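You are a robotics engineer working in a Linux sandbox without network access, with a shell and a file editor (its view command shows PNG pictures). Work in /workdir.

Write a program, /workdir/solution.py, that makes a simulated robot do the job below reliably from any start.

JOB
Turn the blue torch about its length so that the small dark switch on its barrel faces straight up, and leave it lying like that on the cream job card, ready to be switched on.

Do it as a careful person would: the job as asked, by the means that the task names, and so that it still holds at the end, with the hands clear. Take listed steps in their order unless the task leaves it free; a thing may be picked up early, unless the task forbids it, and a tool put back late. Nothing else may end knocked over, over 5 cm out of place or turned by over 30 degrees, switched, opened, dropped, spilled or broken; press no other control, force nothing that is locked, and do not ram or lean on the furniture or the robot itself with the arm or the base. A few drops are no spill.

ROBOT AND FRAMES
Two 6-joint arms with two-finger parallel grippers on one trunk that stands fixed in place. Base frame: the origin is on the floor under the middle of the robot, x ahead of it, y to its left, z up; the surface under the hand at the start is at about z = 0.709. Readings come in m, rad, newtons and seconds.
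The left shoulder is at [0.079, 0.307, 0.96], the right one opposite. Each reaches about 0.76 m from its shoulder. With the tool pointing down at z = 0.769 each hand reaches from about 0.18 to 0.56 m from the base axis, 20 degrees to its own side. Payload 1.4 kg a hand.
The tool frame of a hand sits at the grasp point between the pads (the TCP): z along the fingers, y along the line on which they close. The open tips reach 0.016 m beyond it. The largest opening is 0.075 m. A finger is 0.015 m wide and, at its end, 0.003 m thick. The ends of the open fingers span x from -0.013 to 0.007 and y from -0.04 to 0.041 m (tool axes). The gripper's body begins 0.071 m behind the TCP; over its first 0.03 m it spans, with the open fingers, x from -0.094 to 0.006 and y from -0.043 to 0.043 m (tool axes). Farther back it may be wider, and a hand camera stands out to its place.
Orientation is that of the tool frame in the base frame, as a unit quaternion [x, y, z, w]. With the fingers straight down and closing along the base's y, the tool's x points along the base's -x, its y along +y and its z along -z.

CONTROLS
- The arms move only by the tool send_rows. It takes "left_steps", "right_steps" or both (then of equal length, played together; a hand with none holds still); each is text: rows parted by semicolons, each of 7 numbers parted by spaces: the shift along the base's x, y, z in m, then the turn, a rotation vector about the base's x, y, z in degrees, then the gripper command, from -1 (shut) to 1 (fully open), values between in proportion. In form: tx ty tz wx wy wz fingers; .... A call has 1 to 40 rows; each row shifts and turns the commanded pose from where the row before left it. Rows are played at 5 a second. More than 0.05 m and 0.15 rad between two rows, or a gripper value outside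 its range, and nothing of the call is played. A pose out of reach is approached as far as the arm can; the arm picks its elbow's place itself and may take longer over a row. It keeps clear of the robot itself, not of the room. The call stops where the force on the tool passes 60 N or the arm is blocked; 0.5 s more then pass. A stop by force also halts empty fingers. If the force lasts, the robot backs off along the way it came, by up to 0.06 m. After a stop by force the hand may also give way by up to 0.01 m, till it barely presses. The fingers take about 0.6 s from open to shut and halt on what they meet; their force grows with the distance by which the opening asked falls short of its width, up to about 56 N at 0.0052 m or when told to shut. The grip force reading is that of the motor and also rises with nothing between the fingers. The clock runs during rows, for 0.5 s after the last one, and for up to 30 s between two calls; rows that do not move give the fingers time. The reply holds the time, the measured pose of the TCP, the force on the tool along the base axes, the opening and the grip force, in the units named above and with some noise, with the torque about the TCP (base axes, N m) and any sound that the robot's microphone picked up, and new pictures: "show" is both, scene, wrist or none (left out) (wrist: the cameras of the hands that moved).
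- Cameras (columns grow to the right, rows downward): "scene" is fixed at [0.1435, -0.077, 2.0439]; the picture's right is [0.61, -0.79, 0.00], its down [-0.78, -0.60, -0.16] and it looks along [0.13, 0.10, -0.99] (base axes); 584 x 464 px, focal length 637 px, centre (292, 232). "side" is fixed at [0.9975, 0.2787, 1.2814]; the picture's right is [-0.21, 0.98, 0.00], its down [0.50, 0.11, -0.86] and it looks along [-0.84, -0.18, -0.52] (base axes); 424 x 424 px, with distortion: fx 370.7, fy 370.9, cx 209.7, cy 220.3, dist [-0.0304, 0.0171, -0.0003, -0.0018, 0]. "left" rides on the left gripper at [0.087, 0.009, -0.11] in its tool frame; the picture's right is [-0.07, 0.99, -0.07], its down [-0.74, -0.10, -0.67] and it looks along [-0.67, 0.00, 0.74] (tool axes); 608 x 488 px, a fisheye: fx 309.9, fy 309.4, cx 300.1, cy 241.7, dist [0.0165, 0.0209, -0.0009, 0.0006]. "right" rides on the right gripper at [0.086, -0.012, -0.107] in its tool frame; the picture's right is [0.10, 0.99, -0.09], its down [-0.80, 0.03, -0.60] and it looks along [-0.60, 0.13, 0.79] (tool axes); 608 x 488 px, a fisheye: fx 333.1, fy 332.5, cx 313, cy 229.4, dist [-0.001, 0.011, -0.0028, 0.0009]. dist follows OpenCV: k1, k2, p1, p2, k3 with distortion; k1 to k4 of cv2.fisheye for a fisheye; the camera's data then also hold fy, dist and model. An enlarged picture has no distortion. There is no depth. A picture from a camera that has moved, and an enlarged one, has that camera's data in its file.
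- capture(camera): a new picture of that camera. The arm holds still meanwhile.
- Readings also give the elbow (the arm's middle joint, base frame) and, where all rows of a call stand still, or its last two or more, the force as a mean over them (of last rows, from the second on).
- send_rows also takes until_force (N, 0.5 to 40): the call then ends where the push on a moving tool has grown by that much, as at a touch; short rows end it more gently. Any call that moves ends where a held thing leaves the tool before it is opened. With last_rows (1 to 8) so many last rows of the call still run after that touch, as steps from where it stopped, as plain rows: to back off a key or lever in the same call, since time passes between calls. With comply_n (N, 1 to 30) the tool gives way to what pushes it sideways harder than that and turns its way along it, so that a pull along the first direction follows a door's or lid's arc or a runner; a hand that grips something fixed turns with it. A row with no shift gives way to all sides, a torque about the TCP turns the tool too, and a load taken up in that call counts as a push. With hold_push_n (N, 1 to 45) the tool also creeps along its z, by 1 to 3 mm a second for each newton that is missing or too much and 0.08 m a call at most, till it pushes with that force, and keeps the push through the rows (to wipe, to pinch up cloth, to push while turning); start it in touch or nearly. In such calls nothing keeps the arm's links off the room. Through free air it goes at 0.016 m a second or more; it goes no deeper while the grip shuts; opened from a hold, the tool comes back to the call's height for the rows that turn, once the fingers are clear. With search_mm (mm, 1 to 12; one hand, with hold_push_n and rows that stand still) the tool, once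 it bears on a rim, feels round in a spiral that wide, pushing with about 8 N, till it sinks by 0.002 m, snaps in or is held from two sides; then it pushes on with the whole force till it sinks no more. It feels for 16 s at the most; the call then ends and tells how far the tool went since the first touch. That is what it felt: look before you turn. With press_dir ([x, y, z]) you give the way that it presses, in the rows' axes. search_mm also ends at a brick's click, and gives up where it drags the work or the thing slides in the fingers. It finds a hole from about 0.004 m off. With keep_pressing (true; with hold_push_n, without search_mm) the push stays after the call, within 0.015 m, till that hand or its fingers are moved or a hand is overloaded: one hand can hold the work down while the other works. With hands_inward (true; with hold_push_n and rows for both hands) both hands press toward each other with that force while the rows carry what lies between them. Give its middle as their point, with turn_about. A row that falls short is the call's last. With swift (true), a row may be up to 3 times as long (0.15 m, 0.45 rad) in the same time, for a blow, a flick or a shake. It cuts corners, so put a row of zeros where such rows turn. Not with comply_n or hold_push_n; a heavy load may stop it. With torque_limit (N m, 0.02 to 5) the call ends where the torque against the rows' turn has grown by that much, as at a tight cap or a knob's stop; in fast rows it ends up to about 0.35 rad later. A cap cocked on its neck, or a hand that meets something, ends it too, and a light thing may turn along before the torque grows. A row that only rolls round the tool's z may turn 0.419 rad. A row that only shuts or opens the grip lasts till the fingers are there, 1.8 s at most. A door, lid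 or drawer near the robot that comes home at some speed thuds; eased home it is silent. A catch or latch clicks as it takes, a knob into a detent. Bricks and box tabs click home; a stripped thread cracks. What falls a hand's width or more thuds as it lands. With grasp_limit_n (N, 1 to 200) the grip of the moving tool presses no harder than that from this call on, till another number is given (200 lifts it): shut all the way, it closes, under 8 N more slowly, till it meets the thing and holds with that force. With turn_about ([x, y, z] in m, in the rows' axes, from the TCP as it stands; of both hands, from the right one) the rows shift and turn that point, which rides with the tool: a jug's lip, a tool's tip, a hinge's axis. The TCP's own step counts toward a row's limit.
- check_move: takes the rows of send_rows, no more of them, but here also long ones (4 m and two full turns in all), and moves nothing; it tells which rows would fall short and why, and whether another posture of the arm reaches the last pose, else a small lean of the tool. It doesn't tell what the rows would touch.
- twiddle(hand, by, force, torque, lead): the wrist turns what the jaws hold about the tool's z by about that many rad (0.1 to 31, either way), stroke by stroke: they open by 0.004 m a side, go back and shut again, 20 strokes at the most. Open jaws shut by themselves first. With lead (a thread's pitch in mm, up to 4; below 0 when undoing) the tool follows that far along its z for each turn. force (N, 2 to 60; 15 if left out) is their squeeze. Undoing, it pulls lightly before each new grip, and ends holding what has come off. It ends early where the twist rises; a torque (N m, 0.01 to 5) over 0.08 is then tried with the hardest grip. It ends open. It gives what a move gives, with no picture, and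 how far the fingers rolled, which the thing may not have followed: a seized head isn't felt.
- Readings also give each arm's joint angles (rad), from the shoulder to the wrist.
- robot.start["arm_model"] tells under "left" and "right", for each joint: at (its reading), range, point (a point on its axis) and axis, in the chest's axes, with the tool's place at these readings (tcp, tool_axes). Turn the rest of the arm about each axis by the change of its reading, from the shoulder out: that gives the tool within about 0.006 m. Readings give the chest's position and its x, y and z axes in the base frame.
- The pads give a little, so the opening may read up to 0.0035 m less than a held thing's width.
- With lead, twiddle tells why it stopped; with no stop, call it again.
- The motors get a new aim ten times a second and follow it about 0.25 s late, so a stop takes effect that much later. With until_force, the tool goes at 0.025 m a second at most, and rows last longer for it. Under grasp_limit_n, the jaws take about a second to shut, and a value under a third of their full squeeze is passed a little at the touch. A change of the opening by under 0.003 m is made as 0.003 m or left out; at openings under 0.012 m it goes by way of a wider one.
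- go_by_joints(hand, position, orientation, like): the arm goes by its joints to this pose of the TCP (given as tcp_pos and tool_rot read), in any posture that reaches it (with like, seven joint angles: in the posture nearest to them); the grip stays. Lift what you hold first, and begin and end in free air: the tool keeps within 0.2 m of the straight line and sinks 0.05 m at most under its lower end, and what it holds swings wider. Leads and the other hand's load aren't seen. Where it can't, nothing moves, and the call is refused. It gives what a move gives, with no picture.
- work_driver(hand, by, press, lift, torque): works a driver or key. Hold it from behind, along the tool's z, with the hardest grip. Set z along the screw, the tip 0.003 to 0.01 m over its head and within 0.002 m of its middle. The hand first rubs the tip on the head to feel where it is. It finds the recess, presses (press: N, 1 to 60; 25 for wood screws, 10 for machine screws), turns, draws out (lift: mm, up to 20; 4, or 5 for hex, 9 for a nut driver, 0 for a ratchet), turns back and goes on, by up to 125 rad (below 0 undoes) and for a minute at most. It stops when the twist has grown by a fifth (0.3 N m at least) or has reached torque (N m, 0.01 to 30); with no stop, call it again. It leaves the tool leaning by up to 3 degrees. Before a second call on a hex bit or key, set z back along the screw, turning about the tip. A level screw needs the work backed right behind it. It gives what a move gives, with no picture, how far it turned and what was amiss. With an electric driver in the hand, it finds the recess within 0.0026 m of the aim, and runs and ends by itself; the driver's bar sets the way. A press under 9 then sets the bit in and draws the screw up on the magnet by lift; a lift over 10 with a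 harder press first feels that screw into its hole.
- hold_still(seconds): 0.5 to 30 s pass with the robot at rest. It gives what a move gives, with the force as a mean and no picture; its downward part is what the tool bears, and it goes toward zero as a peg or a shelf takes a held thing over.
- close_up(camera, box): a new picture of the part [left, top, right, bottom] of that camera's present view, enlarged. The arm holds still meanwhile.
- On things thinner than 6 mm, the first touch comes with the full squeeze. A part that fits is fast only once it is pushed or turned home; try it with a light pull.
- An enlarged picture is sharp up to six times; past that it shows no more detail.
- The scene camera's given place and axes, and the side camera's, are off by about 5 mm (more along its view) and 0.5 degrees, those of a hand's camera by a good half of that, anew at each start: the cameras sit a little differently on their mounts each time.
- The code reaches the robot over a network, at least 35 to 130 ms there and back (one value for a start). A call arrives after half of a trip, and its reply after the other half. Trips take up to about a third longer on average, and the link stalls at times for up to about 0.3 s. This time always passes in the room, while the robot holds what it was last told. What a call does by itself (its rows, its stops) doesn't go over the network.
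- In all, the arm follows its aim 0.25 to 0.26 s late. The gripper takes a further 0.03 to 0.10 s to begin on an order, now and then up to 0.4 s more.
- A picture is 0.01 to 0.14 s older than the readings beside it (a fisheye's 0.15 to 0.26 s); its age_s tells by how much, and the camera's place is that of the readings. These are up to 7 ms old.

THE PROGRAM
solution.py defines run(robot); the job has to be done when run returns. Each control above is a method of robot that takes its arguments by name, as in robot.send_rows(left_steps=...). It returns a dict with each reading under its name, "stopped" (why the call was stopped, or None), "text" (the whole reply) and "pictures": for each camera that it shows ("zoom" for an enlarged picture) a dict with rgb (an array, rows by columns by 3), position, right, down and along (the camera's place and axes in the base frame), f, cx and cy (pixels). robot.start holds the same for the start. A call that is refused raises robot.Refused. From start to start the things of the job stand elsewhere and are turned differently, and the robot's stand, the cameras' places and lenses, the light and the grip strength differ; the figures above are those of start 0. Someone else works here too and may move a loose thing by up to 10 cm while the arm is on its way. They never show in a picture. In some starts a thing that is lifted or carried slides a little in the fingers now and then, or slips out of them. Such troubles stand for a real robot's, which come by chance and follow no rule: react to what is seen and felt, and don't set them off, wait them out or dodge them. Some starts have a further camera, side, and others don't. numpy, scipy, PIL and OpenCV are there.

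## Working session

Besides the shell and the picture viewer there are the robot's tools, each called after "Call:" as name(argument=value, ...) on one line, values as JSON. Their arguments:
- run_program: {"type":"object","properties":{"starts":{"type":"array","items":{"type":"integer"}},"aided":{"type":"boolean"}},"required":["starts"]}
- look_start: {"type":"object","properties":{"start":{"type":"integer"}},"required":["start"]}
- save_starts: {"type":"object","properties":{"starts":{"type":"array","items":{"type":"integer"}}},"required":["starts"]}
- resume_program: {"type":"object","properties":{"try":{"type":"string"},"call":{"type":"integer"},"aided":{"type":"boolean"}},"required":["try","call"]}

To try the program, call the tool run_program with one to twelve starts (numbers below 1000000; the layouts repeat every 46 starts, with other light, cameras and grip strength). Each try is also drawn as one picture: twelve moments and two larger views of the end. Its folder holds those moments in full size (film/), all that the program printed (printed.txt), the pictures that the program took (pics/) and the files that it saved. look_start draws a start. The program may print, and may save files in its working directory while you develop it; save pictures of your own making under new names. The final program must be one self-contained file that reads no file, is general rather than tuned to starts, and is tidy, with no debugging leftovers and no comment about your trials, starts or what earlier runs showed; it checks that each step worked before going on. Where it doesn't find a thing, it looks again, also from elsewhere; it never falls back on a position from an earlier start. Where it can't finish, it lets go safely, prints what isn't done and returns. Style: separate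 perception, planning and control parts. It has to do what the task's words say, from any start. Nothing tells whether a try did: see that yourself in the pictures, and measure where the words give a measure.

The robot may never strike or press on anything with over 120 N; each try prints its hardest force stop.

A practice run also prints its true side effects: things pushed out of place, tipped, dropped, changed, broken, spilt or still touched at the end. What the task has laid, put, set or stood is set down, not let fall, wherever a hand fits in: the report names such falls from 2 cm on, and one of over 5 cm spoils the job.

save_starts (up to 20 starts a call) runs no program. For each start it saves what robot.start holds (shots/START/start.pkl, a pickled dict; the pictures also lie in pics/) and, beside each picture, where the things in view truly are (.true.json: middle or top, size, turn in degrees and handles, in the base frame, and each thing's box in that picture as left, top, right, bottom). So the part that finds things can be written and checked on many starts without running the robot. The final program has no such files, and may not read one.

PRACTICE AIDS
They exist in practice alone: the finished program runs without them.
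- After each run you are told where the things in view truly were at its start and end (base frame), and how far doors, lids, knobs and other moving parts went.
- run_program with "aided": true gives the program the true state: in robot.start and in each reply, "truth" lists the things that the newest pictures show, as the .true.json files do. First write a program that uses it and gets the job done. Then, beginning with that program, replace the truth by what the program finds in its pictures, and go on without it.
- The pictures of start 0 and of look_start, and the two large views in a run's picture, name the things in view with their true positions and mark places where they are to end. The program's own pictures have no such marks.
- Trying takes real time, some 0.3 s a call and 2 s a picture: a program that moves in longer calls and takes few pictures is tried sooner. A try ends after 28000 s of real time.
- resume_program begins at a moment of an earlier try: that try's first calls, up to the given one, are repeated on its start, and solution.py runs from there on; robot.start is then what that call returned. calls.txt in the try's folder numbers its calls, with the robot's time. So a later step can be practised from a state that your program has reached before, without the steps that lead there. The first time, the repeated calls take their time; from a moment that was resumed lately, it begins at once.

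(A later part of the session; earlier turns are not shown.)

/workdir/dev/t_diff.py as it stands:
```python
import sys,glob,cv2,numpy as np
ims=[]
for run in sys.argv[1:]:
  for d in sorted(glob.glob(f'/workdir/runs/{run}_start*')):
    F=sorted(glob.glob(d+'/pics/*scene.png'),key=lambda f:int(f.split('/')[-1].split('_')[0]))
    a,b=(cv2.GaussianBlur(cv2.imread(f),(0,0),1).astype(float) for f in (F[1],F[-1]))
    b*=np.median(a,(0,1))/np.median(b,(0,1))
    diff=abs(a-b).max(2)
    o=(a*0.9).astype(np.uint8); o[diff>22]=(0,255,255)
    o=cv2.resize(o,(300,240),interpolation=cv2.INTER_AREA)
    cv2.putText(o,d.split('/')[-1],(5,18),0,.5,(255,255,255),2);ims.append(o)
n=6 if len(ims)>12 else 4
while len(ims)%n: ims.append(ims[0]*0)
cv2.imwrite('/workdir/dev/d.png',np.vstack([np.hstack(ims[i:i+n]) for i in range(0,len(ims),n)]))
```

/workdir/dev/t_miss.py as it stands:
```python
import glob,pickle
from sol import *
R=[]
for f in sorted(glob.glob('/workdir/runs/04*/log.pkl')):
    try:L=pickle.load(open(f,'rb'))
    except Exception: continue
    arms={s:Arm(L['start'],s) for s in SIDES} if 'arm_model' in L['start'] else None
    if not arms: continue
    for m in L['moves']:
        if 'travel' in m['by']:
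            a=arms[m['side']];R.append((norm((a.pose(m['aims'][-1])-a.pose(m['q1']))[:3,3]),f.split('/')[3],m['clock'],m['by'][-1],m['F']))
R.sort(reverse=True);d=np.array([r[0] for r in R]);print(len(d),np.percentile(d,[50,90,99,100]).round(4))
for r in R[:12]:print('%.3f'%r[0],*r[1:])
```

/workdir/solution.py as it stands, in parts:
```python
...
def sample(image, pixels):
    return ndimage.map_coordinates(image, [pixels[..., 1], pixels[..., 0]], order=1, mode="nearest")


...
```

Call:
run_program(starts=[87,133,82,109])

```text
start 87: the program ran to its end; ended at 1051 s after 831 calls; force stops 0; side effects: none; picture: runs/044_start87/film.png
truly, at the start (base frame, m): torch middle [0.564, 0.089, 0.747], turned 175.0 degrees; job card middle [0.603, -0.069, 0.723], turned 168.0 degrees; shaft blank middle [0.668, -0.292, 0.89], turned 169.0 degrees; shaft blank middle [0.682, -0.281, 0.896], turned 167.0 degrees; driving dog middle [0.523, -0.391, 0.729], turned 148.0 degrees; shaft blank middle [0.681, -0.315, 0.89], turned -20.0 degrees; shaft blank middle [0.691, -0.323, 0.904], turned -12.0 degrees; shaft blank middle [0.7, -0.313, 0.901], turned -10.0 degrees; shaft blank middle [0.692, -0.352, 0.897], turned -18.0 degrees; shaft blank middle [0.725, -0.285, 0.903], turned 173.0 degrees; shaft blank middle [0.684, -0.366, 0.89], turned -22.0 degrees; shaft blank middle [0.71, -0.326, 0.896], turned -14.0 degrees; shaft blank middle [0.566, 0.111, 0.731], turned -96.0 degrees; shaft blank middle [0.708, -0.342, 0.89], turned -24.0 degrees; shaft blank middle [0.749, -0.246, 0.89], turned 77.0 degrees; shaft blank middle [0.777, -0.27, 0.896], turned 78.0 degrees
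truly, at the end (base frame, m): torch middle [0.612, -0.097, 0.746], turned -166.0 degrees; job card middle [0.616, -0.065, 0.723], turned 162.0 degrees; driving dog middle [0.523, -0.391, 0.729], turned 148.0 degrees; feed handwheel middle [0.221, -0.733, 0.819], turned to 0.0 degrees (shut -720.0, open 720.0); shaft blank middle [0.528, -0.536, 0.727], turned 177.0 degrees; feed rate knob middle [0.274, -0.812, 0.92], turned to 0.0 degrees (shut 0.0, open 180.0); infeed lever middle [0.35, -0.807, 0.923], turned to 0.0 degrees (shut 0.0, open 50.0); shaft blank middle [0.668, -0.292, 0.89], turned 169.0 degrees; spark-out knob middle [0.116, -0.799, 0.924], turned to 0.0 degrees (shut 0.0, open 180.0); shaft blank middle [0.684, -0.366, 0.89], turned -22.0 degrees; shaft blank middle [0.681, -0.315, 0.89], turned -20.0 degrees
truly, parts that move: feed handwheel turns from -720 (shut) to 720 (open) degrees: 0 at the start, 0 to 0 on the way, 0 at the end; dog screw stem slides from 0 (shut) to 3 (open) mm: -0 at the start, -0 to -0 on the way, -0 at the end; dog thumb screw turns from 0 (shut) to 810 (open) degrees: 0 at the start, 0 to 0 on the way, 0 at the end; yellow gauge case lid turns from 0 (shut) to 110 (open) degrees: -0 at the start, -0 to -0 on the way, -0 at the end; spark-out knob turns from 0 (shut) to 180 (open) degrees: 0 at the start, 0 to 0 on the way, 0 at the end; infeed lever turns from 0 (shut) to 50 (open) degrees: 0 at the start, 0 to 0 on the way, 0 at the end; feed rate knob turns from 0 (shut) to 180 (open) degrees: 0 at the start, 0 to 0 on the way, 0 at the end

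start 133: the program ran to its end; ended at 419 s after 280 calls; force stops 0; side effects: none; picture: runs/044_start133/film.png
truly, at the start (base frame, m): torch middle [0.566, 0.1, 0.745], turned 173.0 degrees; job card middle [0.603, -0.069, 0.723], turned 168.0 degrees; shaft blank middle [0.567, 0.118, 0.731], turned -103.0 degrees; shaft blank middle [0.668, -0.292, 0.89], turned 169.0 degrees; shaft blank middle [0.682, -0.281, 0.896], turned 167.0 degrees; shaft blank middle [0.681, -0.315, 0.89], turned -20.0 degrees; driving dog middle [0.523, -0.391, 0.729], turned 148.0 degrees; shaft blank middle [0.687, -0.325, 0.896], turned -17.0 degrees; shaft blank middle [0.691, -0.323, 0.904], turned -12.0 degrees
truly, at the end (base frame, m): torch middle [0.591, -0.04, 0.747], turned 126.0 degrees; job card middle [0.596, -0.067, 0.723], turned 169.0 degrees; driving dog middle [0.523, -0.391, 0.729], turned 148.0 degrees; feed handwheel middle [0.221, -0.733, 0.819], turned to 0.0 degrees (shut -720.0, open 720.0); dog thumb screw middle [0.554, -0.411, 0.729], turned to 0.0 degrees (shut 0.0, open 810.0); shaft blank middle [0.528, -0.536, 0.727], turned 177.0 degrees; feed rate knob middle [0.274, -0.812, 0.92], turned to 0.0 degrees (shut 0.0, open 180.0); infeed lever middle [0.35, -0.807, 0.923], turned to 0.0 degrees (shut 0.0, open 50.0); spark-out knob middle [0.116, -0.799, 0.924], turned to 0.0 degrees (shut 0.0, open 180.0); shaft blank middle [0.668, -0.292, 0.89], turned 169.0 degrees; shaft blank middle [0.681, -0.315, 0.89], turned -20.0 degrees; shaft blank middle [0.687, -0.325, 0.896], turned -17.0 degrees
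truly, parts that move: dog thumb screw turns from 0 (shut) to 810 (open) degrees: 0 at the start, 0 to 0 on the way, 0 at the end; yellow gauge case lid turns from 0 (shut) to 110 (open) degrees: -0 at the start, -0 to -0 on the way, -0 at the end; feed handwheel turns from -720 (shut) to 720 (open) degrees: 0 at the start, 0 to 0 on the way, 0 at the end; feed rate knob turns from 0 (shut) to 180 (open) degrees: 0 at the start, 0 to 0 on the way, 0 at the end; infeed lever turns from 0 (shut) to 50 (open) degrees: 0 at the start, 0 to 0 on the way, 0 at the end; spark-out knob turns from 0 (shut) to 180 (open) degrees: 0 at the start, 0 to 0 on the way, 0 at the end

start 82: the program ran to its end; ended at 265 s after 169 calls; force stops 0; side effects: none; picture: runs/044_start82/film.png
truly, at the start (base frame, m): torch middle [0.399, 0.043, 0.712], turned 178.0 degrees; job card middle [0.36, -0.177, 0.686], turned 38.0 degrees; shaft blank middle [0.56, -0.25, 0.847], turned 173.0 degrees; shaft blank middle [0.572, -0.238, 0.853], turned 171.0 degrees; shaft blank middle [0.39, 0.073, 0.694], turned -92.0 degrees; shaft blank middle [0.613, -0.239, 0.859], turned 177.0 degrees; shaft blank middle [0.616, -0.272, 0.85], turned -16.0 degrees; dark green tray middle [0.41, 0.122, 0.701], turned 178.0 degrees; shaft blank middle [0.622, -0.309, 0.853], turned -18.0 degrees; driving dog middle [0.361, -0.399, 0.692], turned 153.0 degrees; shaft blank middle [0.634, -0.2, 0.847], turned 81.0 degrees; shaft blank middle [0.651, -0.281, 0.848], turned -16.0 degrees; dog thumb screw middle [0.392, -0.415, 0.692], turned to 0.0 degrees (shut 0.0, open 810.0); shaft blank middle [0.649, -0.312, 0.847], turned -19.0 degrees; shaft blank middle [0.659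, -0.307, 0.853], turned -22.0 degrees; shaft blank middle [0.663, -0.22, 0.852], turned 82.0 degrees
truly, at the end (base frame, m): torch middle [0.349, -0.159, 0.709], turned 176.0 degrees; job card middle [0.364, -0.179, 0.686], turned 38.0 degrees; driving dog middle [0.361, -0.399, 0.692], turned 153.0 degrees; dog thumb screw middle [0.392, -0.415, 0.692], turned to 0.0 degrees (shut 0.0, open 810.0); shaft blank middle [0.56, -0.25, 0.847], turned 173.0 degrees; shaft blank middle [0.416, -0.523, 0.69], turned -177.0 degrees; shaft blank middle [0.572, -0.238, 0.853], turned 171.0 degrees; steel shaft stand middle [0.475, 0.484, 0.706], turned -157.0 degrees; shaft blank middle [0.649, -0.312, 0.847], turned -19.0 degrees; shaft blank middle [0.651, -0.329, 0.847], turned -17.0 degrees; red parts bin middle [0.558, 0.35, 0.71], turned -154.0 degrees; infeed lever middle [0.272, -0.8, 0.879], turned to 0.0 degrees (shut 0.0, open 50.0); shaft blank middle [0.659, -0.307, 0.853], turned -22.0 degrees; feed handwheel middle [0.141, -0.741, 0.778], turned to 0.0 degrees (shut -720.0, open 720.0); dark green tray middle [0.41, 0.122, 0.701], turned 178.0 degrees; shaft blank middle [0.672, -0.332, 0.847], turned -15.0 degrees
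truly, parts that move: dog thumb screw turns from 0 (shut) to 810 (open) degrees: 0 at the start, 0 to 0 on the way, 0 at the end; feed handwheel turns from -720 (shut) to 720 (open) degrees: 0 at the start, 0 to 0 on the way, 0 at the end; yellow gauge case lid turns from 0 (shut) to 110 (open) degrees: -0 at the start, -0 to -0 on the way, -0 at the end; dog screw stem slides from 0 (shut) to 3 (open) mm: -0 at the start, -0 to -0 on the way, -0 at the end; second dwell knob turns from 0 (shut) to 180 (open) degrees: 0 at the start, 0 to 0 on the way, 0 at the end; infeed lever turns from 0 (shut) to 50 (open) degrees: 0 at the start, 0 to 0 on the way, 0 at the end

start 109: the program ran to its end; ended at 243 s after 152 calls; force stops 0; side effects: none; picture: runs/044_start109/film.png
truly, at the start (base frame, m): torch middle [0.351, 0.065, 0.713], turned -180.0 degrees; job card middle [0.31, -0.203, 0.69], turned -52.0 degrees; shaft blank middle [0.533, -0.227, 0.85], turned -179.0 degrees; shaft blank middle [0.544, -0.213, 0.856], turned 179.0 degrees; shaft blank middle [0.55, -0.246, 0.85], turned -8.0 degrees; shaft blank middle [0.557, -0.254, 0.856], turned -4.0 degrees; shaft blank middle [0.561, -0.251, 0.863], turned 0.0 degrees; shaft blank middle [0.554, -0.275, 0.85], turned -8.0 degrees; shaft blank middle [0.567, -0.24, 0.86], turned 2.0 degrees; shaft blank middle [0.567, -0.278, 0.857], turned -6.0 degrees; shaft blank middle [0.563, -0.293, 0.85], turned -10.0 degrees; shaft blank middle [0.579, -0.25, 0.856], turned -2.0 degrees; shaft blank middle [0.584, -0.209, 0.862], turned -175.0 degrees; shaft blank middle [0.592, -0.24, 0.853], turned -7.0 degrees; shaft blank middle [0.58, -0.307, 0.85], turned -14.0 degrees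; shaft blank middle [0.597, -0.26, 0.856], turned -3.0 degrees
truly, at the end (base frame, m): torch middle [0.303, -0.229, 0.71], turned 172.0 degrees; job card middle [0.314, -0.202, 0.69], turned -53.0 degrees; driving dog middle [0.382, -0.373, 0.695], turned 129.0 degrees; dog thumb screw middle [0.404, -0.4, 0.695], turned to 0.0 degrees (shut 0.0, open 810.0); shaft blank middle [0.554, -0.275, 0.85], turned -8.0 degrees; shaft blank middle [0.533, -0.227, 0.85], turned -179.0 degrees; shaft blank middle [0.563, -0.293, 0.85], turned -10.0 degrees; shaft blank middle [0.55, -0.246, 0.85], turned -8.0 degrees; shaft blank middle [0.557, -0.254, 0.856], turned -4.0 degrees; shaft blank middle [0.567, -0.278, 0.857], turned -6.0 degrees; shaft blank middle [0.561, -0.251, 0.863], turned 0.0 degrees; shaft blank middle [0.544, -0.213, 0.856], turned 179.0 degrees; shaft blank middle [0.58, -0.307, 0.85], turned -14.0 degrees; shaft blank middle [0.567, -0.24, 0.86], turned 2.0 degrees; steel shaft stand middle [0.449, 0.476, 0.709], turned 137.0 degrees; shaft blank middle [0.438, -0.478, 0.694], turned -173.0 degrees
truly, parts that move: dog thumb screw turns from 0 (shut) to 810 (open) degrees: 0 at the start, 0 to 0 on the way, 0 at the end; dog screw stem slides from 0 (shut) to 3 (open) mm: -0 at the start, -0 to -0 on the way, -0 at the end; yellow gauge case lid turns from 0 (shut) to 110 (open) degrees: -0 at the start, -0 to -0 on the way, -0 at the end
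```

```bash
cd /workdir && cp dev/sol.py solution.py && md5sum solution.py && R=$(ls runs | tail -1 | cut -c1-3) && echo $R && python dev/summ.py $R; cd dev && sed -i 's/glob.glob(.\/workdir\/runs\/03\[0-9\]_\*\/log.pkl.)+//' t_miss.py && python t_miss.py && python t_diff.py $R
```

```text
e5086b079da047d29cc6e4b2cd0775a7  solution.py
044
82 <the right arm did not get where it was sent.> r6:rest21 r18/18:(>21) r18/18:(>2) => ('scene', '2.4', None) DONE
87 <the left arm did not get where it was sent.> ~ l34/-18H:rest-15 l42/-18:(>21) r34/18:(>20) r30/-18:(>20) r30/-18:(>21) r46/-18:(>-20) r50/18:rest-18 l46/-18:(>21) l42/18:(>21) r30/18:(>21) r46/-18:(>0) => ('scene', '2.5', None) DONE
109 <the right arm did not get where it was sent.> <the fingers did not close on the torch.> r-2:rest21 r-2/18:(>4) => ('scene', '0.6', None) DONE
133 <the left arm did not get where it was sent.> l46:rest-163 l42/-18:rest-126 l46/-18:rest-15 l38/-18:(>3) => ('scene', '4.3', None) DONE
96 [0.0049 0.0092 0.0116 0.0117]
0.012 044_start87 77.5 _travel [-0.1, -0.2, -1.5]
0.012 044_start133 171.6 _travel [-0.8, 0.9, 1.2]
0.011 044_start87 774.8 _travel [-2.0, 1.5, 1.6]
0.011 044_start82 51.7 _travel [2.9, 1.9, -0.3]
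0.011 044_start87 54.4 _travel [2.3, 0.7, -2.3]
0.010 044_start133 239.5 _travel [-1.3, 0.4, 1.2]
0.010 044_start87 261.2 _travel [0.4, -0.1, 1.3]
0.010 044_start109 43.6 _travel [0.3, 0.1, 2.4]
0.009 044_start133 97.7 _travel [1.7, 0.3, -1.3]
0.009 044_start133 95.0 _travel [-0.9, 0.5, 2.1]
0.009 044_start133 108.2 _travel [0.9, 0.4, 1.3]
0.009 044_start87 105.8 _travel [-1.2, 1.1, 1.9]
```

View /workdir/dev/d.png

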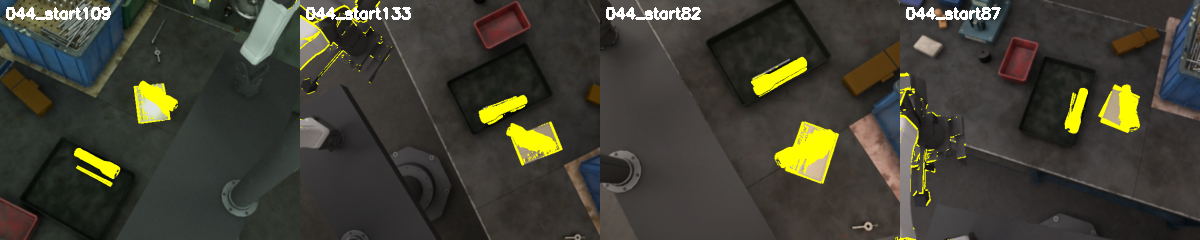

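```bash
cd /workdir && cat src/p[0-9]_*.py | md5sum && md5sum solution.py && cp solution.py dev/solution_045.py && cp -r src dev/src_v11 && diff dev/solution_041.py solution.py; awk 'length>120' solution.py | wc -l; python -m pyflakes solution.py 2>&1 | head -3; python -c "
import ast,random;ast.parse(open('solution.py').read())
print([l+46*random.randrange(10,20000) for l in random.sample(range(46),12)])"
```

```text
e5086b079da047d29cc6e4b2cd0775a7  -
e5086b079da047d29cc6e4b2cd0775a7  solution.py
756c756
< # Balls that cover the hand above its fingers, in the tool frame: (x, y, z, radius). The first is the camera.
---
> # Balls that cover the hand above its fingertips, in the tool frame: (x, y, z, radius). The first is the camera.
759,760c759,760
<     (-0.09, 0.04, -0.08, 0.02), (-0.09, -0.04, -0.08, 0.02), (-0.005, 0.04, -0.08, 0.018),
<     (-0.005, -0.04, -0.08, 0.018), (-0.04, 0, -0.04, 0.02)])
---
>     (-0.085, 0.045, -0.07, 0.023), (-0.085, -0.045, -0.07, 0.023), (-0.01, 0.045, -0.07, 0.023),
>     (-0.01, -0.045, -0.07, 0.023), (-0.04, 0, -0.04, 0.02)])
920,923c920,924
<         slack = np.min([self.slack(stop) for stop in (pose, hover(pose), shift(z=CARRY_HEIGHT) @ pose)], axis=0)
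<         room = np.minimum(self.room(pose), self.room(hover(pose)))
<         cost = 6 * hinge(0.25 - slack) + 120 * hinge(0.015 - self.clearance(pose)) + 100 * hinge(0.025 - room)
<         cost += 800 * hinge(0.02 - self.wrist_clearance(pose))
---
>         stops = np.array([pose, hover(pose)])
>         slack = np.minimum(self.slack(stops).min(0), self.slack(shift(z=CARRY_HEIGHT) @ pose))
>         room, (low_gap, high_gap) = self.room(stops).min(0), self.clearance(stops)
>         cost = 6 * hinge(0.25 - slack) + 120 * hinge(0.015 - low_gap) + 100 * hinge(0.025 - room)
>         cost += 800 * hinge(0.02 - np.minimum(high_gap, self.wrist_clearance(stops).min(0)))
925c926
<             cost += 800 * hinge(0.035 - norm(apply(pose - shunned, WRIST)))[..., 0]
---
>             cost += 800 * hinge(0.035 - norm(apply(stops - shunned, WRIST)).min(0))[..., 0]
1075a1077
> MOST_MISS = 0.03
1165,1166c1167,1172
<         self._follow(self.planner.route(self.goal, joints), 0.085, np.zeros(6))
<         miss = norm(self.miss)
---
>         """Go through free air; an arm that is held up backs out along the way it came."""
>         route = self.planner.route(self.goal, joints)
>         self._follow(route, 0.085, np.zeros(6))
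>         if held_up := norm(self.miss) > MOST_MISS:
>             self.planner.shunned_poses.append(self.planner.pose_at(joints))
>             self._follow(route[len(route) // 2:][::-1], 0.085, np.zeros(6))
1168c1174
<         if miss > 0.05:
---
>         if held_up:
0
python3.13: No module named pyflakes
[168054, 352338, 791140, 741566, 884929, 64300, 423605, 671951, 617121, 170156, 796743, 500836]
```

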